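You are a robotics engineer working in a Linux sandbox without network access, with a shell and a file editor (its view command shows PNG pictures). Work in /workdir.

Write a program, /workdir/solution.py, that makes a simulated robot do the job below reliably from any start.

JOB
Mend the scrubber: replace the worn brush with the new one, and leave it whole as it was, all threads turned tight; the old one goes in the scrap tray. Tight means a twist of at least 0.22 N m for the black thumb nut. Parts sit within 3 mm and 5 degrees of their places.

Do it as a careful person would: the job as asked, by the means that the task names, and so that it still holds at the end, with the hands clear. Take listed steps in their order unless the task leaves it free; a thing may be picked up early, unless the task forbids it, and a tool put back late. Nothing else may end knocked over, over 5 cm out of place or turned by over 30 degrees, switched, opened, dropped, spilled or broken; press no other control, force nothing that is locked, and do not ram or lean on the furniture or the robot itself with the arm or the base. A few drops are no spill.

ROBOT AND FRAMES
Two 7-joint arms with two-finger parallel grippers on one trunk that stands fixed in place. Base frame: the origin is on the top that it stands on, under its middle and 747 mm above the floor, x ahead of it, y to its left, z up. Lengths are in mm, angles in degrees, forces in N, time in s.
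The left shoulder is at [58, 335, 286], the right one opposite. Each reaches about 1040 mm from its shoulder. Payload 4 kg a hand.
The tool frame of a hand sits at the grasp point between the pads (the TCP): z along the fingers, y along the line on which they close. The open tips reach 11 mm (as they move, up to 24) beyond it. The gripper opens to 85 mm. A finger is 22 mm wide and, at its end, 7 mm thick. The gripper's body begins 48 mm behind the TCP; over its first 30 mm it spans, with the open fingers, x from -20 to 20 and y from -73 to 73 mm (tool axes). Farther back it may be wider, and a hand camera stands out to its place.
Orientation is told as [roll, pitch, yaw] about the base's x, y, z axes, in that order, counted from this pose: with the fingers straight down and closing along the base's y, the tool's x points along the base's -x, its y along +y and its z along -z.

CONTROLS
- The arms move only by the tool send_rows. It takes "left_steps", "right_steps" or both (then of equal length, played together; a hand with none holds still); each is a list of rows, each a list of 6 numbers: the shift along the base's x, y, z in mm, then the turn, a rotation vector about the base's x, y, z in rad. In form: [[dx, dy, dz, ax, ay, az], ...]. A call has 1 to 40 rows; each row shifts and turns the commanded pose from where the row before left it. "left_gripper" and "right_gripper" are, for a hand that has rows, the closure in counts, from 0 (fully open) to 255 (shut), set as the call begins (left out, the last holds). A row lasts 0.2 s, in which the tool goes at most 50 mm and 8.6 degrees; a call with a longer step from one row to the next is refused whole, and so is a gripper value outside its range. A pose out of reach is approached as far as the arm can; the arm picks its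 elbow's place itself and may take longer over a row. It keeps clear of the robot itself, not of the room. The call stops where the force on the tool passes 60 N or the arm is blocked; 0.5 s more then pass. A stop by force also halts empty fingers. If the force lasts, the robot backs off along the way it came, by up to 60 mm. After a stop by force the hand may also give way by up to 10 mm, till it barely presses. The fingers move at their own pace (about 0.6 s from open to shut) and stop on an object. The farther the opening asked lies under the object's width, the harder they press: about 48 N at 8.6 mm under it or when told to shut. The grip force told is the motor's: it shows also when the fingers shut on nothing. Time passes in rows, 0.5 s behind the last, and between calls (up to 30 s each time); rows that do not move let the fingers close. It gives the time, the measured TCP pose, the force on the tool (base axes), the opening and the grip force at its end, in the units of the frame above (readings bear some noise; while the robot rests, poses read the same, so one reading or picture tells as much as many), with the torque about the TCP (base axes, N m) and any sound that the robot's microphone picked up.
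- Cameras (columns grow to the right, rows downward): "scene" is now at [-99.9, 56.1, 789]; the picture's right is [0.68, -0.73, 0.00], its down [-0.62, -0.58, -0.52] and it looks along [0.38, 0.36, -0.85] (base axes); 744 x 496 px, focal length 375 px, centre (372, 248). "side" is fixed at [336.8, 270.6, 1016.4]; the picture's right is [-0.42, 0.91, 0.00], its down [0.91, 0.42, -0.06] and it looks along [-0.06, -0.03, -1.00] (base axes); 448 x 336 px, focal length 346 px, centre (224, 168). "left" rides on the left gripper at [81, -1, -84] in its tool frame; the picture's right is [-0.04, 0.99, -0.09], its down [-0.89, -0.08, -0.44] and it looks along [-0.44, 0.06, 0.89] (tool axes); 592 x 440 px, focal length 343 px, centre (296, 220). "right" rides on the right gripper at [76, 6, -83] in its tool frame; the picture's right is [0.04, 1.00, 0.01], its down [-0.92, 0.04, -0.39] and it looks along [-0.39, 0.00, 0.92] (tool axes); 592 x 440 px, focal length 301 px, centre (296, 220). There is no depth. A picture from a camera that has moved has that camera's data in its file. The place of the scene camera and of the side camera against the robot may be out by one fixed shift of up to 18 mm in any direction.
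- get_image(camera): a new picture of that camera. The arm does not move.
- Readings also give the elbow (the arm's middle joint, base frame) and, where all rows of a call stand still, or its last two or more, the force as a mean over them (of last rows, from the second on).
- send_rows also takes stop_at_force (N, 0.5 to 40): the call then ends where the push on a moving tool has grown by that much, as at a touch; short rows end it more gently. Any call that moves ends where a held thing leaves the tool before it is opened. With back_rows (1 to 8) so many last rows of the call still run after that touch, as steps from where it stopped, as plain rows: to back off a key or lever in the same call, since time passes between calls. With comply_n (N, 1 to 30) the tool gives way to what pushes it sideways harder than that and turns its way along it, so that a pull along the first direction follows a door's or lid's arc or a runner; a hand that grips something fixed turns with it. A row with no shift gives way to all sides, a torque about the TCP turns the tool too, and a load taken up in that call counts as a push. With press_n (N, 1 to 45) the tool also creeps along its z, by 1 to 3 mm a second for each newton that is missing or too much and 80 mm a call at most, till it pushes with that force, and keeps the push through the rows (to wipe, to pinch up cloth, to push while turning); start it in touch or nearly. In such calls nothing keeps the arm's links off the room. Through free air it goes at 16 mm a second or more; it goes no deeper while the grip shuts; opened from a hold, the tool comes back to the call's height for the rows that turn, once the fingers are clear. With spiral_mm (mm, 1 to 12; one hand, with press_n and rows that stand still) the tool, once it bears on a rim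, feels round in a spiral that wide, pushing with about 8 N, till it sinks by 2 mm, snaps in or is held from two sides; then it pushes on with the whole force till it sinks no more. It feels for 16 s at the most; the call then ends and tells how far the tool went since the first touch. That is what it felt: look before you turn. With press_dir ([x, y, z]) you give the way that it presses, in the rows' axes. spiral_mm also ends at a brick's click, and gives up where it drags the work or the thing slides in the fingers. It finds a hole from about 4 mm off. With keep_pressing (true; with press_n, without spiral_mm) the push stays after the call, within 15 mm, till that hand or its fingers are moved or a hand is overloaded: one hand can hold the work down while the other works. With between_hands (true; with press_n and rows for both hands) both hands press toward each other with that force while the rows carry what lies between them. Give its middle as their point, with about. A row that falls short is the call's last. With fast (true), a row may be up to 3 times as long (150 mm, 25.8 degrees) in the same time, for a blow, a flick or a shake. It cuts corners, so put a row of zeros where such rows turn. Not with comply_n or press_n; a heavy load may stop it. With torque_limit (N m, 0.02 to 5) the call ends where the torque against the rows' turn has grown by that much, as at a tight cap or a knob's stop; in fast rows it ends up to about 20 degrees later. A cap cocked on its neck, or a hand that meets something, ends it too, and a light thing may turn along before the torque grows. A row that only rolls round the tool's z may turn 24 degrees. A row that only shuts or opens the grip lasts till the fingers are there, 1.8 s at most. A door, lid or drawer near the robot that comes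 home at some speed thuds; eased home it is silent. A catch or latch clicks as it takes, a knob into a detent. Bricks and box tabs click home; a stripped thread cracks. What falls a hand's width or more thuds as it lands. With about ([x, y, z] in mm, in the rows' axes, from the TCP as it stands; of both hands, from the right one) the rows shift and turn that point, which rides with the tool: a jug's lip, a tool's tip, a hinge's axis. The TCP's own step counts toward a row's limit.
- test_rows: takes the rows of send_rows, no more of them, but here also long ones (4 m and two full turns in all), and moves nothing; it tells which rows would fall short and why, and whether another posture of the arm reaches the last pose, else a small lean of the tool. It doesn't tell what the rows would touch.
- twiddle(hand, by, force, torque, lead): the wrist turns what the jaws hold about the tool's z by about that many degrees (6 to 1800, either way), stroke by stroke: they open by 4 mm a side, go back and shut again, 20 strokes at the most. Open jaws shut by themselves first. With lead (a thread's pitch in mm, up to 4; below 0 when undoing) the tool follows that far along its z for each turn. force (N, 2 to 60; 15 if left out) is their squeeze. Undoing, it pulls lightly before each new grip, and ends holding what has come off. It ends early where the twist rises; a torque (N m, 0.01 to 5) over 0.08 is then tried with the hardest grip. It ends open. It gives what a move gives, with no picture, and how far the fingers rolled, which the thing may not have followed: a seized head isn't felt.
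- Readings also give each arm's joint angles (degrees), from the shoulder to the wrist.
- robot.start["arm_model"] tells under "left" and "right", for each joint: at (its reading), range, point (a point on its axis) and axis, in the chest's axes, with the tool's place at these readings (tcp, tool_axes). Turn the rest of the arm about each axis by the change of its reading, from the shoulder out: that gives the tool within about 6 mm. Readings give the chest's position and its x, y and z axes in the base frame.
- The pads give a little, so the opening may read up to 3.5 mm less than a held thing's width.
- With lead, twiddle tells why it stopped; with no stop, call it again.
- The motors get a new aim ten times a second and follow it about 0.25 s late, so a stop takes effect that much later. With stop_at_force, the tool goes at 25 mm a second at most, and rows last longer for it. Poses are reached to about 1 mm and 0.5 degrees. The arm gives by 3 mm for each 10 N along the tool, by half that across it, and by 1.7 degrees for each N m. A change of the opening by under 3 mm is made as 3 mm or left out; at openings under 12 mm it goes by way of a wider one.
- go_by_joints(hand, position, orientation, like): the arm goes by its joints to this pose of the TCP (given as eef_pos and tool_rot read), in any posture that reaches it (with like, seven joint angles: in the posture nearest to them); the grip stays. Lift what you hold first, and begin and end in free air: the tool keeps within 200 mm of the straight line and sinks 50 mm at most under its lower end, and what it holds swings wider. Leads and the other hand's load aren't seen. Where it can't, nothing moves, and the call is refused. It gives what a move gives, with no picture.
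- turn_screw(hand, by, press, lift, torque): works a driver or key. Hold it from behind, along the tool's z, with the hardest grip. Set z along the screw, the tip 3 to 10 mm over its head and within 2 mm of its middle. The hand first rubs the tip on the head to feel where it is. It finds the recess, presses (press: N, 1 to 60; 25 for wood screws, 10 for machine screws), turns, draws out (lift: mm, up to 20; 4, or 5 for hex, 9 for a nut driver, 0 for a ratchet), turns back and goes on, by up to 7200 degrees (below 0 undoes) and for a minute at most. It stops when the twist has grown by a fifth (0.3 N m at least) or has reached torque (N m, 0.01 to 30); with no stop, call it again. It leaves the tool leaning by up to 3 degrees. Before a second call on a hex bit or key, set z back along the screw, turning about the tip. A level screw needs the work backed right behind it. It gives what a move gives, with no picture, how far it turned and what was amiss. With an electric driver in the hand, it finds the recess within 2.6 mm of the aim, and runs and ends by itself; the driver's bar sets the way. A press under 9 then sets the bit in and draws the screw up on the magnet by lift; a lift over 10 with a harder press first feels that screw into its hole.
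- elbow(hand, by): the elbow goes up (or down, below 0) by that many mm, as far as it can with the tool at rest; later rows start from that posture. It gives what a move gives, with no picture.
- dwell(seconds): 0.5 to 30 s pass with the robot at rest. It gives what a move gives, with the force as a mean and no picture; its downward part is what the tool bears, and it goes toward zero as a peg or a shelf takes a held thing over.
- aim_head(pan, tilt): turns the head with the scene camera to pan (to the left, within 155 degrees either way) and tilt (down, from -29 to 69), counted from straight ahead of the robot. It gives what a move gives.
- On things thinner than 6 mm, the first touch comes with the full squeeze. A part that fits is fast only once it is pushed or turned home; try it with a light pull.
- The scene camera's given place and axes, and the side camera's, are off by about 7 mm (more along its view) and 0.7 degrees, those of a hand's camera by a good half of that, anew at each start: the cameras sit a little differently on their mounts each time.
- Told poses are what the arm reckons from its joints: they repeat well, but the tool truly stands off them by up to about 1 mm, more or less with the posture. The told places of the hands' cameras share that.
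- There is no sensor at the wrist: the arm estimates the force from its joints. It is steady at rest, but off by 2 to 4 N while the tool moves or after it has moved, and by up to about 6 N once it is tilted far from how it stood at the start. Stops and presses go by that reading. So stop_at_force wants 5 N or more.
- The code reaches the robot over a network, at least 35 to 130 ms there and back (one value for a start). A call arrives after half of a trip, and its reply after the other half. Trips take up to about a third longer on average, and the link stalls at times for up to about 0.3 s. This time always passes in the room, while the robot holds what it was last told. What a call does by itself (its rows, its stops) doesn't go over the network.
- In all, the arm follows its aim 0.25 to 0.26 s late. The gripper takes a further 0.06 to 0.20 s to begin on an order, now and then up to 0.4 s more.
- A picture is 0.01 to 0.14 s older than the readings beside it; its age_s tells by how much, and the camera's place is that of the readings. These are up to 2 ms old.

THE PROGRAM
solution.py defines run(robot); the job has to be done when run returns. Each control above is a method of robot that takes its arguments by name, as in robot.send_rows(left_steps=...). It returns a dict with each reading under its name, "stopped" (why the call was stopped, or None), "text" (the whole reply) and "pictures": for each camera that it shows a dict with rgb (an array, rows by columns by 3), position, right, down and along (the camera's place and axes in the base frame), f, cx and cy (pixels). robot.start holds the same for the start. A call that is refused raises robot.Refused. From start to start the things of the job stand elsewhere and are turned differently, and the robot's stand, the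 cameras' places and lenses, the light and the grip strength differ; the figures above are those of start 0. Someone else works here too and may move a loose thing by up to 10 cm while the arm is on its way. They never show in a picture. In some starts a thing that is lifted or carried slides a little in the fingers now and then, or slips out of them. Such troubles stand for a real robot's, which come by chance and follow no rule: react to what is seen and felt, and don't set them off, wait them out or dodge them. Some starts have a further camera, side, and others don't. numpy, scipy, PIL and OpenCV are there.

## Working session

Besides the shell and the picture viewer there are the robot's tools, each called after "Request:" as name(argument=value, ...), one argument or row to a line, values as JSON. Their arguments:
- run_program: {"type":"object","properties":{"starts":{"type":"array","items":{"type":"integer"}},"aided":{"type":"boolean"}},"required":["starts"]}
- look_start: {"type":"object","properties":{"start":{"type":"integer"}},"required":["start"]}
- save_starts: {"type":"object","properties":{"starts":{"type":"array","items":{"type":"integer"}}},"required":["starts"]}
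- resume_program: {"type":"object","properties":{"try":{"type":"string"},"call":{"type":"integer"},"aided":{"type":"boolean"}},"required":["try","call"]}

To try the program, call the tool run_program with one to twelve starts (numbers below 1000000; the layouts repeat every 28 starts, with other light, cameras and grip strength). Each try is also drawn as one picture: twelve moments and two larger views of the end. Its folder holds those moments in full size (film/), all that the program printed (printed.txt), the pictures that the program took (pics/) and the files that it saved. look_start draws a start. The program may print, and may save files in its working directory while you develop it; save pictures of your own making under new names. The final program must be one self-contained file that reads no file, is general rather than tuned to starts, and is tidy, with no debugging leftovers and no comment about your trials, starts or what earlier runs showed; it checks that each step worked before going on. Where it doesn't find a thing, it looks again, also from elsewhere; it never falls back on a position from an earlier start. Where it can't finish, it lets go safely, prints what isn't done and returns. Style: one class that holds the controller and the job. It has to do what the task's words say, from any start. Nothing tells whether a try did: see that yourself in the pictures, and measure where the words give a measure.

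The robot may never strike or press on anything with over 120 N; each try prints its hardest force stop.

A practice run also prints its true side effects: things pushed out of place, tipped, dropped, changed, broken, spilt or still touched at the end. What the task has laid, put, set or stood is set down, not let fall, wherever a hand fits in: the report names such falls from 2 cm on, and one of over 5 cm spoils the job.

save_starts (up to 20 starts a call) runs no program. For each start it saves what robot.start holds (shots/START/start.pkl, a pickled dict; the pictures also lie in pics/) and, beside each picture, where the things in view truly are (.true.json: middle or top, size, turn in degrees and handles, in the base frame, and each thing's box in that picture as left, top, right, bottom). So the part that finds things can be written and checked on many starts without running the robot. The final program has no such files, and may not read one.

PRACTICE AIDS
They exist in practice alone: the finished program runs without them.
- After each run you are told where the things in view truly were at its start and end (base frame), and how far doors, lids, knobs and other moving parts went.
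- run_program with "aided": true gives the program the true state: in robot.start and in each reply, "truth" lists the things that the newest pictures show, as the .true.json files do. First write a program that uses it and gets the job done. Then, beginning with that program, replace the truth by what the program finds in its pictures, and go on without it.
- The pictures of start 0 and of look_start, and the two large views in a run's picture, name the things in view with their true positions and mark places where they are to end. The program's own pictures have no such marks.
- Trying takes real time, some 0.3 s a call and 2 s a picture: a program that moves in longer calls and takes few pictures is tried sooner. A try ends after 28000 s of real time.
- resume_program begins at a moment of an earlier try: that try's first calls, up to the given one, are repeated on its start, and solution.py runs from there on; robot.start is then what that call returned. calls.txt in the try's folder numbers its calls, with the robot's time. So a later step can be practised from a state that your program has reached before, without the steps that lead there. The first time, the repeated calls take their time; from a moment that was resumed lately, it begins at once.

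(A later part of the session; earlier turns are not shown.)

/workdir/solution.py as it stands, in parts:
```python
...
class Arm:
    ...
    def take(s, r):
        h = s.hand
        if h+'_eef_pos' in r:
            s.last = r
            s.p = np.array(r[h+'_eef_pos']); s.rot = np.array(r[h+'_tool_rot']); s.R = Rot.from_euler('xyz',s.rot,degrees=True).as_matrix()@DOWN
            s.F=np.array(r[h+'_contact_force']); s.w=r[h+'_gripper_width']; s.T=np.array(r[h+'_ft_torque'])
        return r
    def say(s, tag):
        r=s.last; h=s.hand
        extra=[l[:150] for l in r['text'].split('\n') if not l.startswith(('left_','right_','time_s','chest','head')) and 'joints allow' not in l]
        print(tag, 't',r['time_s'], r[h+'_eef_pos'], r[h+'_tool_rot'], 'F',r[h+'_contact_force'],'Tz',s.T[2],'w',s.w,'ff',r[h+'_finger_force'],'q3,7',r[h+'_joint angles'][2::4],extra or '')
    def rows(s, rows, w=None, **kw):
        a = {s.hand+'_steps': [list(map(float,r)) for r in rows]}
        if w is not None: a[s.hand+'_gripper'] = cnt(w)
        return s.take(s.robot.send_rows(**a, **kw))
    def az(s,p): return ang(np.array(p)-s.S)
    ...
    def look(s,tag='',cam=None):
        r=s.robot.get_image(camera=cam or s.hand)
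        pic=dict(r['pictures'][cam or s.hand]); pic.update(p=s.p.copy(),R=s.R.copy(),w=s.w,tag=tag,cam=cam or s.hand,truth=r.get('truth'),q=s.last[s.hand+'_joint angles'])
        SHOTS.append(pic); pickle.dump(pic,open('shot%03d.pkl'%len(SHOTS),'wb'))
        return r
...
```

```bash
cd /workdir; cat > core.py <<'E'
"""Mend a boot scrubber: swap its worn side brush for the new one.

Lengths are in mm and angles in degrees; poses are 4x4 matrices in the base frame.
A part's frame lies in its top face, midway between its holes, with x along it and y toward its
bristles. The scrubber's frame lies on the bench under its middle, with y away from the worn side.
"""
from itertools import combinations, islice, product
from types import SimpleNamespace as Record

import cv2
import numpy as np
from scipy.optimize import least_squares
from scipy.spatial.transform import Rotation

# The scrubber's proportions; its true scale is measured.
STUD_SPAN, BAR_SPAN, STUD_TOP, STUD_TIP = 104.0, 192.0, 90.0, 4.0
BRUSH_TOP, BAR_TOP, NUT_TOP = 69.0, 79.0, 97.0
PLATE_HALF = np.array([90.0, 120.0])
HOLE_RADIUS, LEAD = 4.3, 1.25
BOARD_TOP, TRAY_FLOOR, TRAY_RIM = 8.0, 4.0, 32.0
LOW_THING, TALL_THING = 45.0, 265.0

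# The arm.
UPPER_ARM, FOREARM, HAND = 420.8, 314.3, 309.5
NEAREST, FARTHEST = 256.0, 720.0
OPEN, SHUT = 85.0, 0.0
TOUCH = 6.0
TWIST = 0.5  # the job's 0.22 N m, plus room for the error of the torque reading

MAP_STEP, MAP_HALF = 5.0, 520.0
UP = np.array([0.0, 0.0, 1.0])
FINGERS_DOWN = np.diag([1.0, -1.0, -1.0, 1.0])
inv, norm = np.linalg.inv, np.linalg.norm


def frame(point=(0, 0, 0), yaw=0.0, pitch=0.0, roll=0.0):
    pose = np.eye(4)
    pose[:3, :3] = Rotation.from_euler("ZXY", [yaw, roll, pitch], degrees=True).as_matrix()
    pose[:3, 3] = point
    return pose


def apply(pose, points):
    return np.asarray(points, float) @ pose[:3, :3].T + pose[:3, 3]


def shifted(pose, shift):
    pose = pose.copy()
    pose[:3, 3] += shift
    return pose


def at_height(pose, z):
    return shifted(pose, (z - pose[2, 3]) * UP)


def bearing(vector):
    return np.degrees(np.arctan2(vector[1], vector[0]))


def wrap(angle):
    return (angle + 180) % 360 - 180


def unit(vector):
    return vector / max(norm(vector), 1e-9)


def grid(xs, ys, z=0.0):
    """Points of a level grid, with rows along y and columns along x."""
    return np.stack(np.broadcast_arrays(np.asarray(xs)[None], np.asarray(ys)[:, None], z), -1)


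class ScrubberMender:
    """Controller, perception and job. A step that goes wrong raises RuntimeError."""

    def __init__(self, robot):
        self.robot = robot
        self.readings = robot.start
        self.hand = self.shoulder = self.aim = self.bracket = None
        self.mount_error = np.eye(4)
        self.scale, self.bench = 1.0, 0.0
        self.base = self.studs = self.landmarks = self.landmark_view = None
        self.relief = self.tray = self.held = None
        self.nuts, self.parts = [], []
        self.bar = self.worn = self.new = None

    # ---------------------------------------------------------------- readings

    def reading(self, name):
        return np.array(self.readings[f"{self.hand}_{name}"], float)

    def tool_pose(self, readings):
        pose = frame(readings[f"{self.hand}_eef_pos"])
        turn = Rotation.from_euler("xyz", readings[f"{self.hand}_tool_rot"], degrees=True)
        pose[:3, :3] = turn.as_matrix() @ np.diag([-1.0, 1.0, -1.0])
        return pose

    @property
    def tool(self):
        return self.tool_pose(self.readings)

    @property
    def opening(self):
        return float(self.reading("gripper_width"))

    def use(self, hand):
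        """Make this the hand that all motions and pictures refer to."""
        start = self.robot.start
        joints = start["arm_model"][hand]["point"]
        self.hand = hand
        self.shoulder = np.add(start["chest position"], [*joints[0][:2], joints[1][2]])
        self.bracket = inv(self.tool_pose(start)) @ self.picture(start["pictures"][hand]).eye
        self.aim = self.tool

    # ---------------------------------------------------------------- reach

    def wrist(self, pose):
        """The wrist's place, seen from the shoulder."""
        return pose[:3, 3] - HAND * pose[:3, 2] - self.shoulder

    def attitude(self, pose):
        """The tool's lean (a rotation vector), and its heading from straight away from the shoulder."""
        axis = pose[:3, 2]
        lean = unit(np.array([axis[1], -axis[0], 0])) * np.arccos(np.clip(-axis[2], -1, 1))
        heading = bearing(Rotation.from_rotvec(-lean).apply(pose[:3, 0]))
        return lean, wrap(heading - bearing(self.wrist(pose)))

    def strain(self, pose):
        """How near a pose brings the joints to their ends: 0 at ease, infinite out of reach."""
        wrist = self.wrist(pose)
        span, radius = norm(wrist), norm(wrist[:2])
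        if not NEAREST <= span <= FARTHEST or radius < 170:
            return np.inf
        bend = np.arccos((span**2 + FOREARM**2 - UPPER_ARM**2) / (2 * span * FOREARM))
        slope = np.arcsin(wrist[2] / span) - bend
        forearm = np.append(wrist[:2] / radius * np.cos(slope), np.sin(slope)) @ pose[:3, :3]
        roll, heading = bearing(forearm), self.attitude(pose)[1]
        if not 18 < np.degrees(np.arccos(forearm[2])) < 108 or abs(roll - heading) > 70:
            return np.inf
        roll = max(abs(roll), abs(heading))
        if roll > 160:
            return np.inf
        return (roll / 150) ** 4 + max(0, 1 - min(span - NEAREST, FARTHEST - span) / 25)

    def within_reach(self, pose):
        """The pose, moved level toward or away from the shoulder as far as the arm needs."""
        wrist = self.wrist(pose)
        radius = norm(wrist[:2])
        ends = np.sqrt(np.maximum(np.square([NEAREST, FARTHEST]) - wrist[2] ** 2, 170**2))
        return shifted(pose, wrist * [1, 1, 0] * (np.clip(radius, *ends) / radius - 1))

    @staticmethod
    def tip_reach(opening):
        """How far the finger tips stand beyond the TCP; they swing on 57 mm links."""
        return np.sqrt(57.15**2 - (opening / 2 - 5.9) ** 2) - 32.85

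    def hand_outline(self, opening):
        """Outermost points of fingers, body and camera, in the tool's frame."""
        half, (x, y, z) = opening / 2, self.bracket[:3, 3]
        levels = [(11, half + 8, self.tip_reach(opening)), (14, half + 22, -10), (20, half + 31, -45),
                  (35, 35, -110), (35, 35, -180), (35, 35, -250)]
        body = [(i * dx, j * dy, dz) for dx, dy, dz in levels for i in (-1, 1) for j in (-1, 1)]
        return np.array(body + list(product((x - 10, x + 22), (y - 40, y, y + 40), [z + 15])))

    # ---------------------------------------------------------------- motion

    def send(self, poses, opening=None, **options):
        """Run the tool through the poses, one row each. Tells whether a stop ended that early."""
        if opening is not None:
            options[f"{self.hand}_gripper"] = int(np.clip(round((OPEN - opening) * 3), 0, 255))
        for first in range(0, len(poses), 40):
            chain = [self.aim] + poses[first:first + 40]
            options[f"{self.hand}_steps"] = [
                np.append(b[:3, 3] - a[:3, 3], Rotation.from_matrix((b @ inv(a))[:3, :3]).as_rotvec()).tolist()
                for a, b in zip(chain, chain[1:])]
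            self.readings = self.robot.send_rows(**options)
            stopped, short = self.readings["stopped"], "out of reach" in self.readings["text"]
            self.aim = self.tool if stopped or short else chain[-1]
            self.check_grip()
            if stopped and options.keys() & {"stop_at_force", "torque_limit", "spiral_mm"}:
                return True
            if stopped or norm((self.tool - chain[-1])[:3, 3]) > 12:
                raise RuntimeError(f"the arm did not get there ({stopped or 'out of reach'})")
        return False

    def glide(self, start, goal, pace):
        """Poses from start to goal, turning the way round that the wrist's roll allows."""
        (lean0, heading0), (lean1, heading1) = self.attitude(start), self.attitude(goal)
        side0, side1 = bearing(self.wrist(start)), bearing(self.wrist(goal))
        turn, shift = wrap(side1 - side0) + heading1 - heading0, goal[:3, 3] - start[:3, 3]
        count = 1 + int(max(norm(shift) / pace, (abs(turn) + np.degrees(norm(lean1 - lean0))) / 8))
        poses = []
        for share in np.arange(1, count + 1) / count:
            pose = frame(start[:3, 3] + share * shift, side0 + heading0 + share * turn) @ FINGERS_DOWN
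            pose[:3, :3] = Rotation.from_rotvec(lean0 + share * (lean1 - lean0)).as_matrix() @ pose[:3, :3]
            poses.append(pose)
        return poses

    def move(self, *stations, opening=None):
        """Move through free air, and learn from where the tool ends how its aim is off."""
        poses = []
        for start, goal in zip((self.aim,) + stations, stations):
            poses += self.glide(start, goal, 25 if self.held else 35) + [goal]
        self.send([self.within_reach(pose) for pose in poses[:-1]] + poses[-1:], opening)
        gain = 1.0 if norm((self.tool - self.aim)[:3, 3]) > 2 else 0.3
        miss = inv(self.aim) @ self.tool
        share = frame(gain * miss[:3, 3])
        share[:3, :3] = (Rotation.from_matrix(miss[:3, :3]) ** gain).as_matrix()
        self.aim = self.aim @ share

    def travel(self, goal, opening=None):
        """Go to a pose by way of a height at which hand and load clear the scrubber."""
        def clear(pose):
            points = self.hand_outline(self.opening)
            if self.held:
                points = np.vstack([points, apply(inv(self.held.grasp), self.held.corners)])
            lack = self.bench + NUT_TOP * self.scale + 12 - apply(pose, points)[:, 2].min()
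            return shifted(pose, max(lack, 0) * UP)

        start, end = clear(self.aim), clear(goal)
        if self.tall_between(start[:3, 3], end[:3, 3]):
            z = max(start[2, 3], end[2, 3])
            start, end = at_height(start, z), at_height(end, z)
        self.move(start, end, goal, opening=opening)

    def settle(self, goal):
        """Reach a pose as exactly as the joints' friction lets the arm."""
        for _ in range(4):
            miss = apply(self.tool, [[50, 0, 25], [-50, 0, 25]]) - apply(goal, [[50, 0, 25], [-50, 0, 25]])
            if norm(miss[:, :2], axis=1).max() < 0.6 and abs(miss[:, 2]).max() < 1.2:
                return
            self.move(goal)

    def feel(self, shift, pace=2.0, force=TOUCH):
        """Shift the tool till it touches something. Tells whether it did."""
        goal = shifted(self.aim, shift)
        for _ in range(6):
            before = self.tool[:3, 3]
            if not self.send(self.glide(self.aim, goal, pace), stop_at_force=force):
                return False
            rest = (goal - self.tool)[:3, 3] @ unit(shift)
            self.aim = shifted(goal, -rest * unit(shift))
            if norm(self.tool[:3, 3] - before) < 1.0:
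                break
        return True

    def grip(self, opening):
        self.send([self.aim], opening)

    def stow(self, hand):
        """Draw an arm up and in, out of the other one's way."""
        self.use(hand)
        side = -20 * np.sign(self.shoulder[1])
        place = apply(frame(self.shoulder, side), [250, 0, 195])
        self.move(self.within_reach(at_height(self.aim, 400)),
                  frame(place, side + 0.7 * self.attitude(self.aim)[1]) @ FINGERS_DOWN)

    def straighten(self):
        """High over the bench, put the elbow on top and the wrist's roll at its middle."""
        side = bearing(self.wrist(self.aim))
        radius = np.clip(norm(self.wrist(self.aim)[:2]), 300, 450)
        goal = frame(apply(frame(self.shoulder, side), [radius, 0, 100]), side) @ FINGERS_DOWN
        self.move(self.within_reach(at_height(self.aim, goal[2, 3])), goal)
        like = self.reading("joint angles") * [0, 1, 0, 1, 0, 1, 0]
        like[0] = side * self.robot.start["arm_model"][self.hand]["axis"][0][2]
        try:
            self.readings = self.robot.go_by_joints(hand=self.hand, position=goal[:3, 3].tolist(),
                                                    orientation=[0, 0, float(wrap(side + 180))], like=like.tolist())
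        except self.robot.Refused:
            self.readings = self.robot.elbow(hand=self.hand, by=100)
        self.aim = self.tool

    # ---------------------------------------------------------------- pictures

    @staticmethod
    def picture(data):
        eye = np.eye(4)
        eye[:3] = np.column_stack([data["right"], data["down"], data["along"], data["position"]])
        lens = np.array([[data["f"], 0, data["cx"] - 0.5], [0, data["f"], data["cy"] - 0.5], [0, 0, 1]])
        rgb = np.asarray(data["rgb"], np.float32)
        return Record(rgb=rgb, eye=eye, lens=lens, clear=np.ones(rgb.shape[:2], np.uint8))

    def photo(self):
        """A picture from the working hand, with the pixels that fingers and load hide marked."""
        shot = self.picture(self.robot.get_image(camera=self.hand)["pictures"][self.hand])
        shot.eye = shot.eye @ self.mount_error
        half = self.opening / 2
        finger = np.array([*product((-17, 17), (half - 6, half + 16), (self.tip_reach(self.opening) + 5, -15)),
                           *product((-25, 25), (half - 10, half + 36), (-15, -45))])
        bodies = [finger, finger * [1, -1, 1]]
        if self.held:
            bodies.append(apply(inv(self.held.grasp), self.held.corners * 1.1))
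        for body in bodies:
            outline = self.project(shot, apply(self.tool, body)).clip(-5000, 5000).astype(np.int32)
            cv2.fillConvexPoly(shot.clear, cv2.convexHull(outline), 0)
        return shot

    @staticmethod
    def project(shot, points):
        seen = apply(inv(shot.eye), points) @ shot.lens.T
        return seen[..., :2] / np.maximum(seen[..., 2:], 1.0)

    def colours(self, shot, points):
        pixels = self.project(shot, points).astype(np.float32)
        return cv2.remap(shot.rgb, pixels, None, cv2.INTER_CUBIC, borderMode=cv2.BORDER_REPLICATE).clip(0, 255)

    def tones(self, shot, points):
        """Colours on a log scale, on which light and colour cast only add a constant."""
        return np.log(self.colours(shot, points) + 10)

    def visible(self, shot, points):
        return cv2.remap(shot.clear, self.project(shot, points).astype(np.float32), None, cv2.INTER_NEAREST) > 0

    def aimed(self, point, distance, heading, pitch=0.0, roll=0.0, aside=0.0):
        """The tool pose at which the hand's camera has the point in the open part of its picture."""
        pose = frame(yaw=bearing(point - self.shoulder) + heading, pitch=pitch, roll=roll) @ FINGERS_DOWN
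        return shifted(pose, point - apply(pose @ self.bracket, distance * unit(np.array([aside, -0.08, 1]))))

    def look_at(self, point, distance, aside=0.0):
        """Take a picture of a point from as straight above as the arm easily can."""
        now, options = self.attitude(self.aim)[1], []
        for heading, pitch in product(range(-120, 121, 15), (-15, 0, -30, -45)):
            wanted = self.aimed(point, distance, heading, pitch, aside=aside)
            pose = self.within_reach(wanted)
            pose = shifted(pose, unit((pose - wanted)[:3, 3]))
            cost = norm((pose - wanted)[:3, 3]) / 15 + abs(pitch + 15) / 15 + abs(heading - now) / 120
            options.append((cost + self.strain(pose) + self.clash(pose, self.opening) / 10, pose))
        cost, pose = min(options, key=lambda option: option[0])
        if not np.isfinite(cost):
            raise RuntimeError("there is no place to look from")
        self.travel(pose, None if self.held else OPEN)
        return self.photo()

    # ---------------------------------------------------------------- finding holes

    def find_holes(self, shot, plane, reach):
        """Round holes in evenly coloured faces that lie near the origin of a plane."""
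        step = 0.6 if reach < 120 else 0.9
        ticks = np.arange(-reach - 11, reach + 11, step)
        points = grid(ticks, ticks)
        flat = cv2.GaussianBlur(self.tones(shot, apply(plane, points)), (0, 0), 0.5 / step)
        radius = norm(grid(np.arange(-18, 19), np.arange(-18, 19)), axis=2) * step - HOLE_RADIUS * self.scale

        def mean(image, zone):
            return cv2.filter2D(image, -1, zone / zone.sum())

        ring, disc = (radius > 1.7) & (radius < 5.5), radius < -0.5
        face = mean(flat, ring)
        spread = (mean(flat**2, ring) - face**2).sum(2).clip(0)
        contrast = (mean(flat**2, disc) - 2 * face * mean(flat, disc) + face**2).sum(2).clip(0)
        score = np.sqrt(contrast / (spread + 0.0016))
        peaks = (score == cv2.dilate(score, np.ones((15, 15)))) & (score > 2.5) & (abs(points).max(2) < reach)
        holes = [self.fit_rim(shot, plane, point) for point in points[peaks][np.argsort(-score[peaks])[:30]]]
        size = np.array(shot.rgb.shape[1::-1])
        return [hole for hole in holes if hole.roundness > 0.72 and 0.7 < hole.size < 1.4
                and (abs(self.project(shot, hole.at) - size / 2) < size / 2 - 6).all()]

    def fit_rim(self, shot, plane, centre):
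        """Fit a circle to where the face's colour ends, on rays that run in toward a hole."""
        angles = np.linspace(0, 2 * np.pi, 48, endpoint=False)
        rays = np.column_stack([np.cos(angles), np.sin(angles), np.zeros(48)])
        model, each, radius = rays + UP, np.arange(48), HOLE_RADIUS * self.scale
        for span in (2.5, 1.5, 1.2):
            steps = np.arange(-span, span + 1.2, 0.1)
            profile = self.colours(shot, apply(plane, centre + rays[:, None] * (radius + steps)[:, None]))
            profile = (2 * profile + np.roll(profile, 1, 0) + np.roll(profile, -1, 0)) / 4
            face = profile[:, steps > span].mean(1)
            change = norm(profile - face[:, None], axis=2) + 1e-6
            depth = change.max(1)
            last = len(steps) - 1 - (change >= depth[:, None] / 2)[:, ::-1].argmax(1).clip(1)
            inner, outer = change[each, last], change[each, last + 1]
            edge = steps[last] + 0.1 * np.clip((inner - depth / 2) / np.maximum(inner - outer, 1e-6), 0, 1)
            weight = trust = np.minimum(depth / np.median(depth), 1)
            for tolerance in (1, 0.5, 0.25, 0.25):
                fit = np.linalg.lstsq(model * weight[:, None], edge * weight, rcond=None)[0]
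                error = edge - model @ fit
                weight = trust / (1 + (error / tolerance) ** 2)
            centre, radius = centre + fit * [1, 1, 0], np.clip(radius + fit[2], 2.5, 7)
        red, _, blue = np.log(np.median(face, 0) + 10)
        return Record(at=apply(plane, centre), eye=shot.eye[:3, 3], size=radius / HOLE_RADIUS / self.scale,
                      roundness=np.mean(abs(error) < 0.3), warmth=red - blue)

    def hole_near(self, shot, plane, reach):
        holes = self.find_holes(shot, plane, reach)
        return min(holes, key=lambda hole: norm(hole.at - plane[:3, 3]), default=None)

    @staticmethod
    def off_ray(hole, point):
        return norm(np.cross(point - hole.eye, unit(hole.at - hole.eye)))

    @staticmethod
    def triangulate(*sightings):
        rays = [unit(hole.at - hole.eye) for hole in sightings]
        across = [np.eye(3) - np.outer(ray, ray) for ray in rays]
        return np.linalg.solve(sum(across), sum(a @ hole.eye for a, hole in zip(across, sightings)))

    # ---------------------------------------------------------------- finding the scrubber

    def match_scrubber(self, shot, centre, reach):
        """The best match (score, pose, scale) of two bright bars, each with two dark nuts."""
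        brightness = np.log(shot.rgb.min(2) + 15)
        x, y, _ = np.moveaxis(grid(np.arange(-81, 82, 3), np.arange(-21, 22, 3)), 2, 0)
        bar = np.clip((14.5 - abs(y)) / 3, 0, 1) * np.clip((np.hypot(abs(x) - STUD_SPAN / 2, y) - 13.5) / 3, 0, 1)
        bar = cv2.GaussianBlur(bar, (0, 0), 0.8)
        bar = (bar - bar.mean()) / bar.std() / bar.size
        cells, gap, best = int(reach / 3), int(BAR_SPAN / 6), (-np.inf, None, None)
        for scale, yaw in product((0.9, 0.95, 1.0, 1.05, 1.1), range(0, 180, 6)):
            plane = frame(centre, yaw) @ np.diag([3 * scale, 3 * scale, 1, 1]) @ frame([-cells, -cells, 0])
            flat = cv2.warpPerspective(brightness, shot.lens @ (inv(shot.eye) @ plane)[:3, [0, 1, 3]],
                                       (2 * cells, 2 * cells), flags=cv2.INTER_LINEAR | cv2.WARP_INVERSE_MAP,
                                       borderMode=cv2.BORDER_REPLICATE)
            mean = cv2.blur(flat, bar.shape[::-1])
            fit = cv2.filter2D(flat, -1, bar) / np.sqrt(cv2.blur(flat**2, bar.shape[::-1]) - mean**2 + 0.03)
            fit = cv2.dilate(fit, np.ones((3, 3)))
            dark_middle = np.minimum(mean[:-2 * gap], mean[2 * gap:]) - cv2.blur(flat, (40, 30))[gap:-gap]
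            score = np.minimum(fit[:-2 * gap], fit[2 * gap:]) + 0.3 * dark_middle.clip(-1, 0.8)
            _, top, _, (column, row) = cv2.minMaxLoc(score)
            if top > best[0]:
                best = top, frame(apply(plane, [column, row + gap, 0]), yaw), scale
        return best

    def overviews(self):
        """Batches of wide pictures: those at hand first, then new ones from other places."""
        yield [self.picture(data) for data in self.robot.start["pictures"].values()]
        pan = self.robot.start["head pan, tilt"][0]
        for hand in ("left", "right") if pan > 0 else ("right", "left"):
            self.use(hand)
            high = self.within_reach(at_height(self.aim, 400))
            for heading in np.sign(self.attitude(high)[1]) * np.array([100, 10, -80]):
                self.use(hand)
                self.move(high, frame(high[:3, 3], bearing(self.wrist(high)) + heading) @ FINGERS_DOWN)
                high = self.aim
                yield [self.photo()]
            self.stow(hand)
        for pan in (pan, -60, 0, 60):
            self.robot.aim_head(pan=pan, tilt=50)
            yield [self.picture(self.robot.get_image(camera="scene")["pictures"]["scene"])]

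    def find_scrubber(self):
        """Find the scrubber and bring the nearer arm over it. Gives its nuts' rough places."""
        for shots in self.overviews():
            score, pose, _ = max((self.match_scrubber(shot, [400, 0, BAR_TOP], 900) for shot in shots),
                                 key=lambda match: match[0])
            if score < 0.72:
                continue
            worker, idler = ("left", "right") if pose[1, 3] > 0 else ("right", "left")
            self.stow(idler)
            self.use(worker)
            self.straighten()
            shot = self.look_at(pose[:3, 3], 350)
            score, pose, self.scale = self.match_scrubber(shot, pose[:3, 3], 330)
            corners = grid([-STUD_SPAN / 2, STUD_SPAN / 2], [-BAR_SPAN / 2, BAR_SPAN / 2], NUT_TOP - BAR_TOP)
            nuts = apply(pose, corners.reshape(4, 3) * self.scale)
            if sum(self.hole_near(shot, frame(nut), 14) is not None for nut in nuts) >= 2:
                return nuts
        raise RuntimeError("the scrubber was not found")

    def calibrate(self, nuts):
        """From views all round, solve for the nuts' places and for how the camera sits on the hand."""
        shots, sightings, middle = [], [], nuts.mean(0)
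        for heading, pitch, roll in ((0, 0, 20), (-45, 0, 0), (-130, 0, 0), (-85, -28, 0),
                                     (0, 0, -20), (85, -28, 0), (130, 0, 0), (45, 0, 0)):
            self.move(self.within_reach(self.aimed(middle, 255, heading, pitch, roll)))
            shots.append(self.photo())
            for index, nut in enumerate(nuts):
                hole = self.hole_near(shots[-1], frame(nut), 26)
                if hole:
                    sightings.append((shots[-1], index, self.project(shots[-1], hole.at)))
        if min(sum(seen[1] == index for seen in sightings) for index in range(4)) < 4:
            raise RuntimeError("the nuts were not seen from enough sides")

        def errors(guess):
            mount, places = frame(guess[:3], *guess[3:6]), guess[6:].reshape(4, 3)
            return np.concatenate([self.project(Record(eye=shot.eye @ mount, lens=shot.lens), places[index]) - pixel
                                   for shot, index, pixel in sightings] + [guess[:3] / 20, guess[3:6] / 2])

        fit = least_squares(errors, np.append(np.zeros(6), nuts), loss="soft_l1", f_scale=0.5)
        if np.percentile(abs(fit.fun), 85) > 1.0:
            raise RuntimeError("the views of the scrubber do not agree")
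        correction = frame(fit.x[:3], *fit.x[3:6])
        self.mount_error = self.mount_error @ correction
        for shot in shots:
            shot.eye = shot.eye @ correction
        return fit.x[6:].reshape(4, 3), shots

    def goldness(self, shots, brush_pose):
        """How golden a brush's bristles are; worn ones are grey."""
        points = apply(brush_pose, grid(np.arange(-35, 36), np.arange(17, 25), -12) * self.scale)
        tones = np.concatenate([self.tones(shot, points)[self.visible(shot, points)] for shot in shots])
        return np.percentile(tones[:, 0] - tones[:, 2], 75)

    def measure_scrubber(self):
        """Set up the scrubber's frame, its scale and its parts, and tell the worn side from the good one."""
        nuts, shots = self.calibrate(self.find_scrubber())
        across = nuts[2:].mean(0) - nuts[:2].mean(0)
        self.scale = norm(across) / BAR_SPAN
        self.bench = np.sort(nuts[:, 2])[1] - NUT_TOP * self.scale
        bases = [at_height(frame(nuts.mean(0), bearing(across) + turn), self.bench) for turn in (-90, 90)]
        gold = [self.goldness(shots, base @ frame(self.scale * np.array([0, -BAR_SPAN / 2, BRUSH_TOP])))
                for base in bases]
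        if abs(gold[0] - gold[1]) < 0.15:
            raise RuntimeError("the worn brush cannot be told from the good one")
        self.base, nuts = (bases[0], nuts) if gold[0] < gold[1] else (bases[1], nuts[::-1])
        self.studs = apply(inv(self.base), nuts) * [1, 1, 0]
        self.nuts = [self.part("thumb nut", 30, 30, 18, frame(nut)) for nut in nuts]
        self.bar = self.part("clamp bar", 164, 26, 10, self.seat(BAR_TOP))
        self.worn = self.part("worn brush", 164, 40, 58, self.seat(BRUSH_TOP))
        self.new = self.part("new brush", 164, 52, 58, None)
        self.parts = self.nuts + [self.bar, self.worn, self.new]
        shot = self.look_at(nuts[2:].mean(0), 170)
        holes = [self.hole_near(shot, nut.pose, 3) for nut in self.nuts[2:]]
        if not all(holes):
            raise RuntimeError("the scrubber did not stay where it was measured")
        self.landmarks = apply(inv(self.base), [hole.at for hole in holes])
        self.landmark_view = inv(self.base) @ self.aim

    def part(self, name, length, width, height, pose):
        is_nut = length == width
        back = -width / 2 if is_nut else -13
        corners = np.array([*product((-length / 2, length / 2), (back, back + width), (-height, 0))])
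        holes = np.array([[0, 0, 0]] if is_nut else [[-STUD_SPAN / 2, 0, 0], [STUD_SPAN / 2, 0, 0]])
        return Record(name=name, width=width * self.scale, height=height * self.scale, corners=corners * self.scale,
                      holes=holes * self.scale, is_nut=is_nut, is_brush=height > width,
                      pose=pose, mounted=pose is not None, grasp=None)

    def seat(self, top, stud=None):
        """The pose of a part with its top at this height: on one stud, or on the worn side's two."""
        place = self.studs[:2].mean(0) if stud is None else self.studs[stud]
        return self.base @ frame(place + top * self.scale * UP, bearing(self.studs[1] - self.studs[0]))

    def track_scrubber(self):
        """Follow any shift of the loose scrubber by the two nuts that stay on it."""
        for reach in (12, 130, 12, 130, 12):
            expected = apply(self.base, self.landmarks)
            view = self.base @ self.landmark_view
            if reach < 50 and np.isfinite(self.strain(view)):
                self.travel(view, None if self.held else OPEN)
                shot = self.photo()
            else:
                shot = self.look_at(expected.mean(0), 160 + reach)
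            holes = self.find_holes(shot, frame(expected.mean(0)), STUD_SPAN * self.scale / 2 + reach)
            pairs = [np.array([a.at, b.at]) for a, b in product(holes, holes)
                     if abs(norm(a.at - b.at) - norm(expected[0] - expected[1])) < 1.2]
            if not pairs:
                continue
            seen = min(pairs, key=lambda pair: norm(pair - expected))
            turn = bearing(seen[1] - seen[0]) - bearing(expected[1] - expected[0])
            shift = frame(seen.mean(0), turn) @ frame(-expected.mean(0))
            self.base = shift @ self.base
            for part in self.parts:
                if part.mounted:
                    part.pose = shift @ part.pose
            if reach < 50:
                return
        raise RuntimeError("the scrubber was not found again")

    # ---------------------------------------------------------------- the bench

    def map_bench(self):
        """Map from above where the bench is bare, where low things lie and where tall ones may stand."""
        shots = [self.look_at(apply(self.base, [0, y, 0]), 450) for y in (260, 0, -280)]
        ticks = np.arange(-MAP_HALF, MAP_HALF, MAP_STEP)
        points = apply(self.base, grid(ticks, ticks))
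        beside = (abs(grid(ticks, ticks)[..., :2]) - PLATE_HALF * self.scale).max(2)
        shots += [self.look_at(apply(self.base, [x, -200, 0]), 450) for x in (-120, 120)]
        hues, seen = [], []
        for shot in shots:
            tones = cv2.GaussianBlur(self.tones(shot, points), (0, 0), 1)
            hues.append(tones[..., [0, 2]] - tones[..., [1]])
            outline = self.project(shot, apply(self.base, self.scrubber_corners())).astype(np.int32)
            view = Record(**{**vars(shot), "clear": cv2.fillConvexPoly(shot.clear.copy(), cv2.convexHull(outline), 0)})
            seen.append(self.visible(view, points))
        hues, seen = np.array(hues), np.array(seen)
        around = hues[seen & (beside > 10) & (beside < 90)]
        top_hue = np.median(around[around.sum(1) <= np.median(around.sum(1))], 0)
        other = seen & (norm(hues - top_hue, axis=3) > 0.16)
        red = hues[..., 0] - top_hue[0] > 0.5
        tall = ((other & ~red).sum(0) > seen.sum(0) / 2) | (~seen.any(0) & (beside > 60))
        tall = cv2.morphologyEx(tall.astype(np.uint8), cv2.MORPH_OPEN, np.ones((9, 9)))
        used = cv2.morphologyEx((other.any(0) | ~seen.any(0)).astype(np.uint8), cv2.MORPH_OPEN, np.ones((2, 2)))
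        heights = cv2.dilate(np.maximum(tall * TALL_THING, used * LOW_THING), np.ones((3, 3)))
        self.relief = Record(heights=heights, points=points, corner=self.base @ frame([-MAP_HALF, -MAP_HALF, 0]))
        return shots

    def scrubber_corners(self):
        return np.array([*product(*zip(-PLATE_HALF, PLATE_HALF), (0, NUT_TOP))]) * self.scale

    def height_at(self, points, but=None):
        """The height over the bench of whatever stands under each point."""
        heights = np.zeros(points.shape[:-1])
        if self.relief:
            cells = np.round(apply(inv(self.relief.corner), points) / MAP_STEP).astype(int)
            cells = cells.clip(0, len(self.relief.heights) - 1)
            heights = self.relief.heights[cells[..., 1], cells[..., 0]]
            things = [part for part in self.parts if part.pose is not None and not part.mounted]
            for thing in things + [self.tray, Record(pose=self.base, corners=self.scrubber_corners())]:
                if thing is not None and thing is not but and thing is not self.held:
                    local = apply(inv(thing.pose), points)[..., :2]
                    over = ((local > thing.corners[0, :2] - 8) & (local < thing.corners[-1, :2] + 8)).all(-1)
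                    heights = np.maximum(heights, over * (thing.pose[2, 3] + thing.corners[-1, 2] - self.bench))
        return heights

    def clash(self, pose, opening, but=None):
        """How deep, summed over its outline, the hand would dip into things at this pose."""
        points = apply(pose, self.hand_outline(opening))
        return np.maximum(self.height_at(points, but) + self.bench - points[:, 2], 0).sum()

    def tall_between(self, start, goal):
        lane = grid(np.arange(40, norm((goal - start)[:2]) - 40, 15), [-70, -35, 0, 35, 70])
        return (self.height_at(apply(frame(start, bearing(goal - start)), lane)) >= TALL_THING).any()

    def parking_places(self, part):
        """Poses for a part on bare bench, the roomy and near ones first."""
        points = self.relief.points
        heights = self.height_at(points, part)
        room, headroom = (cv2.distanceTransform((heights < limit).astype(np.uint8), cv2.DIST_L2, 5) * MAP_STEP
                          for limit in (1, TALL_THING))
        source = self.seat(0)[:3, 3]
        cost = norm(points - source, axis=2) - 2 * np.minimum(room, 60) - np.minimum(headroom, 130)
        cost[(room < part.width / 2 + 15) | (headroom < 60)] = np.inf
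        cost, points = cost[::3, ::3].ravel(), points[::3, ::3].reshape(-1, 3)
        footprint = grid(*np.linspace(part.corners[0, :2] - 12, part.corners[-1, :2] + 12, 12).T)
        for index in np.argsort(cost)[:np.isfinite(cost).sum()]:
            if not self.tall_between(source, points[index]):
                for yaw in range(0, 360, 20):
                    pose = frame(points[index] + part.height * UP, yaw)
                    if not self.height_at(apply(pose, footprint), part).any():
                        yield pose

    def see_tray(self, shot):
        """Look for the scrap tray, a red rectangle. Tells whether the picture shows it whole."""
        ticks = np.arange(-600, 600, 2.0)
        plane = shifted(self.base, TRAY_RIM * UP)
        points = apply(plane, grid(ticks, ticks))
        tones, seen = cv2.GaussianBlur(self.tones(shot, points), (0, 0), 1), self.visible(shot, points)
        for level in (0.5, 0.65, 0.8, 0.95, 0.35):
            red = ((tones[..., 0] - tones[..., 1] > level) & seen).astype(np.uint8)
            red = cv2.morphologyEx(red, cv2.MORPH_OPEN, np.ones((3, 3)))
            for outline in cv2.findContours(red, cv2.RETR_EXTERNAL, cv2.CHAIN_APPROX_SIMPLE)[0]:
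                outline = ticks[outline].astype(np.float32)
                centre, sides, yaw = cv2.minAreaRect(outline)
                length, width = max(sides), min(sides)
                if 205 < length < 285 and 125 < width < 180 and cv2.contourArea(outline) > 0.75 * length * width:
                    corners = np.array([*product((-length / 2, length / 2), (-width / 2, width / 2), (-TRAY_RIM, 0))])
                    self.tray = Record(pose=plane @ frame([*centre, 0], yaw + 90 * (sides[1] > sides[0])),
                                       corners=corners)
                    return True
        return False

    def search_points(self, guess, spacing):
        """Places to look at for a thing: where it should be, round there, then round the scrubber."""
        rings = [apply(frame(middle, yaw), [radius, 0, 0]) for middle, radius in
                 ((guess, spacing), ([*self.base[:2, 3], guess[2]], 300)) for yaw in range(0, 360, 60)]
        return [guess] + [point for point in rings if 150 < norm((point - self.shoulder)[:2]) < 950
                          and self.height_at(point) < TALL_THING]

    def find_tray(self):
        guess = self.tray.pose[:3, 3] if self.tray else apply(self.base, [0, -280, TRAY_RIM])
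        if not any(self.see_tray(self.look_at(point, 400)) for point in self.search_points(guess, 120)):
            raise RuntimeError("the scrap tray was not found")

    def in_tray(self, part, pose, margin):
        return (abs(apply(inv(self.tray.pose) @ pose, part.corners)[:, :2]) < self.tray.corners[-1, :2] - margin).all()

    def tray_places(self, part):
        """Poses for a part on the tray's floor, from the middle outward."""
        offsets = sorted(product((0, -15, 15), (0, -15, 15, -30, 30), (0, -12, 12)), key=norm)
        for (x, y, yaw), flip in product(offsets, (0, 180)):
            pose = self.tray.pose @ frame([x, y, TRAY_FLOOR - TRAY_RIM + part.height], yaw + flip)
            pose = pose @ frame(-part.corners.mean(0) * [1, 1, 0])
            if self.in_tray(part, pose, 14):
                yield pose

    # ---------------------------------------------------------------- finding parts

    def sightings(self, part, shot, centre, reach):
        """Groups of holes in a picture that could be this part's, the nearest to centre first."""
        taken = [hole for other in self.parts if other is not part and other.pose is not None
                 and (other.is_nut or not other.mounted) for hole in apply(other.pose, other.holes)]
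        holes = [hole for hole in self.find_holes(shot, frame(centre), reach + part.holes[-1, 0])
                 if all(self.off_ray(hole, point) > 5 for point in taken)]
        pairs = [(a, b) for a, b in combinations(holes, 2)
                 if 0.8 < norm(a.at - b.at) / STUD_SPAN / self.scale < 1.3 and self.one_face(shot, a.at, b.at)]
        paired = [id(hole) for pair in pairs for hole in pair]
        groups = [(hole,) for hole in holes if id(hole) not in paired] if part.is_nut else pairs
        return sorted(groups, key=lambda group: norm(np.mean([hole.at for hole in group], 0) - centre))

    def one_face(self, shot, start, end):
        """Whether one unbroken face runs from one hole to the other."""
        strip = grid(np.arange(9, norm(end - start) - 9), np.arange(-4, 5))
        tones = self.tones(shot, apply(frame(start, bearing(end - start)), strip)).mean(0)
        return norm(tones[3:] - tones[:-3], axis=1).max() < 0.35

    def pose_from(self, part, points, shot):
        """A part's pose from its holes; the streaky side of a brush is that of its bristles."""
        along = points[-1] - points[0]
        pose = frame(np.mean(points, 0), bearing(along), -np.degrees(np.arcsin(unit(along)[2])))
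        if not part.is_brush:
            return pose
        zone = grid(np.arange(-55, 55, 0.7), np.arange(17, 25), -8) * self.scale
        return max((pose, pose @ frame(yaw=180)),
                   key=lambda way: np.median(abs(np.diff(self.tones(shot, apply(way, zone)).mean((0, 2))))))

    def see_part(self, part, reach):
        """Correct a part's pose from where the hand is. Tells whether the part was there."""
        shot = self.photo()
        if abs(part.pose[2, 0]) > 0.03 or part.is_nut:
            holes = [self.hole_near(shot, part.pose @ frame(hole), reach) for hole in part.holes]
            points = np.array([hole.at for hole in holes]) if all(holes) else None
        else:
            points = None
            for a, b in self.sightings(part, shot, part.pose[:3, 3], reach)[:1]:
                points = a.eye + (np.array([a.at, b.at]) - a.eye) * STUD_SPAN * self.scale / norm(a.at - b.at)
                points = points[np.argsort(points @ part.pose[:3, 0])]
        if points is None or norm(points - apply(part.pose, part.holes), axis=1).max() > reach:
            return False
        turn = 0 if part.is_nut else bearing(points[1] - points[0]) - bearing(part.pose[:3, 0])
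        part.pose = frame(points.mean(0), turn) @ shifted(part.pose, -part.pose[:3, 3])
        return True

    def find_part(self, part, guess):
        """Search for a part from guess outward, and fix its holes in space from two places."""
        for point in self.search_points(guess, 130):
            for group in self.sightings(part, self.look_at(point, 280), point, 180)[:3]:
                middle = np.mean([hole.at for hole in group], 0)
                near = self.look_at(middle, 200, aside=-0.2)
                far = self.look_at(middle, 200, aside=0.2)
                others = self.find_holes(far, frame(middle), 50 + part.holes[-1, 0])
                for holes in self.sightings(part, near, middle, 35):
                    points = [self.second_sight(hole, others) for hole in holes]
                    if all(point is not None for point in points) and \
                            abs(norm(points[-1] - points[0]) - 2 * part.holes[-1, 0]) < 3:
                        part.pose = self.pose_from(part, points, near)
                        if abs(part.pose[2, 0]) < 0.03:
                            part.pose = frame(part.pose[:3, 3], bearing(part.pose[:3, 0]))
                        return
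        raise RuntimeError(f"the {part.name} was not found")

    def second_sight(self, hole, others):
        """A hole's place in space, if one of the holes of another picture is the same."""
        for other in others:
            point = self.triangulate(hole, other)
            size = hole.size * norm(point - hole.eye) / norm(hole.at - hole.eye)
            if self.off_ray(hole, point) < 0.8 and 0.8 < size < 1.2 and 0 < point[2] - self.bench < 140:
                return point
        return None

    # ---------------------------------------------------------------- handling

    def grasp(self, part, yaw=0.0, pitch=0.0, roll=0.0):
        """The tool's pose in a part's frame, with the finger tips short of the part's underside."""
        depth = 23 + abs(roll) / 8 if part.is_brush else 11
        depth = min(depth, part.height - 3 - 11 * abs(np.sin(np.radians(pitch))))
        tips = frame([0, part.corners[:, 1].mean(), -depth], yaw, pitch, roll)
        return tips @ FINGERS_DOWN @ frame(-self.tip_reach(part.width) * UP)

    @staticmethod
    def loose_opening(part):
        return min(part.width + (22 if part.is_brush else 14), OPEN)

    def effort(self, part, pose):
        return self.strain(pose) + self.clash(pose, self.loose_opening(part), part) / 100

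    def best_place(self, part, places, *grasps):
        """The easiest among the first places at which the hand, in each grasp, is clear and within reach."""
        def usable(place):
            return all(np.isfinite(self.strain(place @ grasp))
                       and self.clash(place @ grasp, self.loose_opening(part), part) < 60 * part.is_brush + 1
                       for grasp in grasps)

        return min(islice(filter(usable, places), 12), default=None,
                   key=lambda place: round(2 * sum(self.strain(place @ grasp) for grasp in grasps)))

    def grasps(self, part, rolls=(0,)):
        """The grasps in which the arm can take a part where it is, easiest first."""
        pitches = (0, 8, -8, 16, -16, 24, -24) + ((-32, -40, -48) if part.is_brush else ())
        options = []
        for yaw, pitch, roll in product(range(0, 360, 20 if part.is_nut else 180), pitches, rolls):
            grasp = self.grasp(part, yaw, pitch, roll)
            cost = self.effort(part, part.pose @ grasp) + abs(pitch) / 8 + abs(roll) / 2
            if np.isfinite(cost):
                options.append(Record(cost=cost, pose=grasp, level=self.grasp(part, yaw, pitch), pitch=pitch))
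        return sorted(options, key=lambda option: option.cost)

    def pick(self, part, choose):
        """Take a part in the grasp that choose gives, looking first whether it still lies there."""
        for _ in range(3):
            grasp = choose()
            if grasp is None:
                raise RuntimeError(f"the {part.name} cannot be reached")
            self.travel(self.within_reach(part.pose @ grasp.pose @ frame(-70 * UP)), OPEN)
            if part.mounted or self.see_part(part, 8):
                break
            self.find_part(part, part.pose[:3, 3])
        else:
            raise RuntimeError(f"the {part.name} was not where it was seen")
        goal = part.pose @ grasp.pose
        gap = 32 if part.is_brush else 18
        self.move(goal @ frame(-gap * UP), opening=self.loose_opening(part))
        self.settle(goal @ frame(-gap * UP))
        if self.feel((goal - self.aim)[:3, 3], pace=3) and norm((goal - self.tool)[:3, 3]) > 2.5:
            raise RuntimeError(f"the fingers met something at the {part.name}")
        self.grip(SHUT)
        rolled = not np.allclose(grasp.pose, grasp.level)
        if not -5 < self.opening - part.width < (20 if rolled else 4):
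            raise RuntimeError(f"the fingers did not close on the {part.name}")
        slide = apply(inv(part.pose), self.tool[:3, 3]) - grasp.pose[:3, 3]
        self.held, part.grasp = part, shifted(grasp.level, slide * [1, 0, 1])
        if part.mounted:
            self.draw_off(part)
        else:
            if not rolled:
                self.see_held(3)
            self.move(self.within_reach(shifted(self.aim, 20 * UP)))

    def held_pose(self):
        return self.tool @ inv(self.held.grasp)

    def check_grip(self):
        part = self.held
        if part and (self.opening < part.width - 8 or "left the" in (self.readings["stopped"] or "")):
            part.pose, self.held = at_height(self.held_pose(), self.bench + part.height), None
            raise RuntimeError(f"the {part.name} slipped out of the fingers")

    def see_held(self, tolerance):
        """Correct the grasp by where the held part's holes show."""
        part, shot, pose = self.held, self.photo(), self.held_pose()
        seen = [(hole, self.hole_near(shot, pose @ frame(hole), 12)) for hole in part.holes]
        model = np.array([hole for hole, found in seen if found])
        found = np.array([apply(inv(pose), found.at) for _, found in seen if found])
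        if not len(found) or norm(found - model, axis=1).max() > tolerance:
            raise RuntimeError(f"the {part.name} does not sit in the fingers as it should")
        nearest = norm(apply(pose, found) - shot.eye[:3, 3], axis=1).argmin()
        turn = bearing(found[-1] - found[0])
        part.grasp = inv(frame(found[nearest], turn) @ frame(-model[nearest])) @ part.grasp

    def draw_off(self, part):
        """Lift the held part straight off the studs."""
        rise = self.seat(STUD_TOP)[2, 3] + part.height + 8 - self.held_pose()[2, 3]
        if self.feel(rise * UP, pace=4, force=12):
            raise RuntimeError(f"the {part.name} sticks on the studs")
        part.mounted = False

    def release(self):
        part = self.held
        part.pose, self.held = self.held_pose(), None
        part.pose = frame(part.pose[:3, 3], bearing(part.pose[:3, 0]))
        self.grip(self.loose_opening(part))
        self.move(self.within_reach(self.aim @ frame(-35 * UP)))

    def set_down(self, places, *next_grasps):
        """Set the held part down at one of the places, and see that it stands there."""
        part = self.held
        place = self.best_place(part, places, part.grasp, *next_grasps)
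        if place is None:
            raise RuntimeError(f"there is no room to set the {part.name} down")
        self.travel(shifted(place @ part.grasp, 16 * UP))
        if not self.feel(-30 * UP):
            raise RuntimeError(f"nothing bears the {part.name}")
        self.release()
        self.move(self.within_reach(self.aim @ frame(-35 * UP)), opening=OPEN)
        part.pose = at_height(part.pose, place[2, 3])
        if not self.see_part(part, 15):
            self.find_part(part, place[:3, 3])

    def slip_on(self, seat):
        """Lower the held part over the studs till it lies at its seat."""
        part, tips = self.held, self.seat(STUD_TOP)[2, 3]
        above = at_height(seat, tips + part.height + 5)
        self.travel(above @ part.grasp)
        self.see_held(1.0)
        self.settle(above @ part.grasp)
        self.feel((seat[2, 3] - 5 - self.held_pose()[2, 3]) * UP, pace=1.5)
        if self.held_pose()[2, 3] - part.height > tips - 2:
            self.send([self.aim] * 3, press_n=8, spiral_mm=4, press_dir=[0, 0, -1])
            self.aim = self.tool
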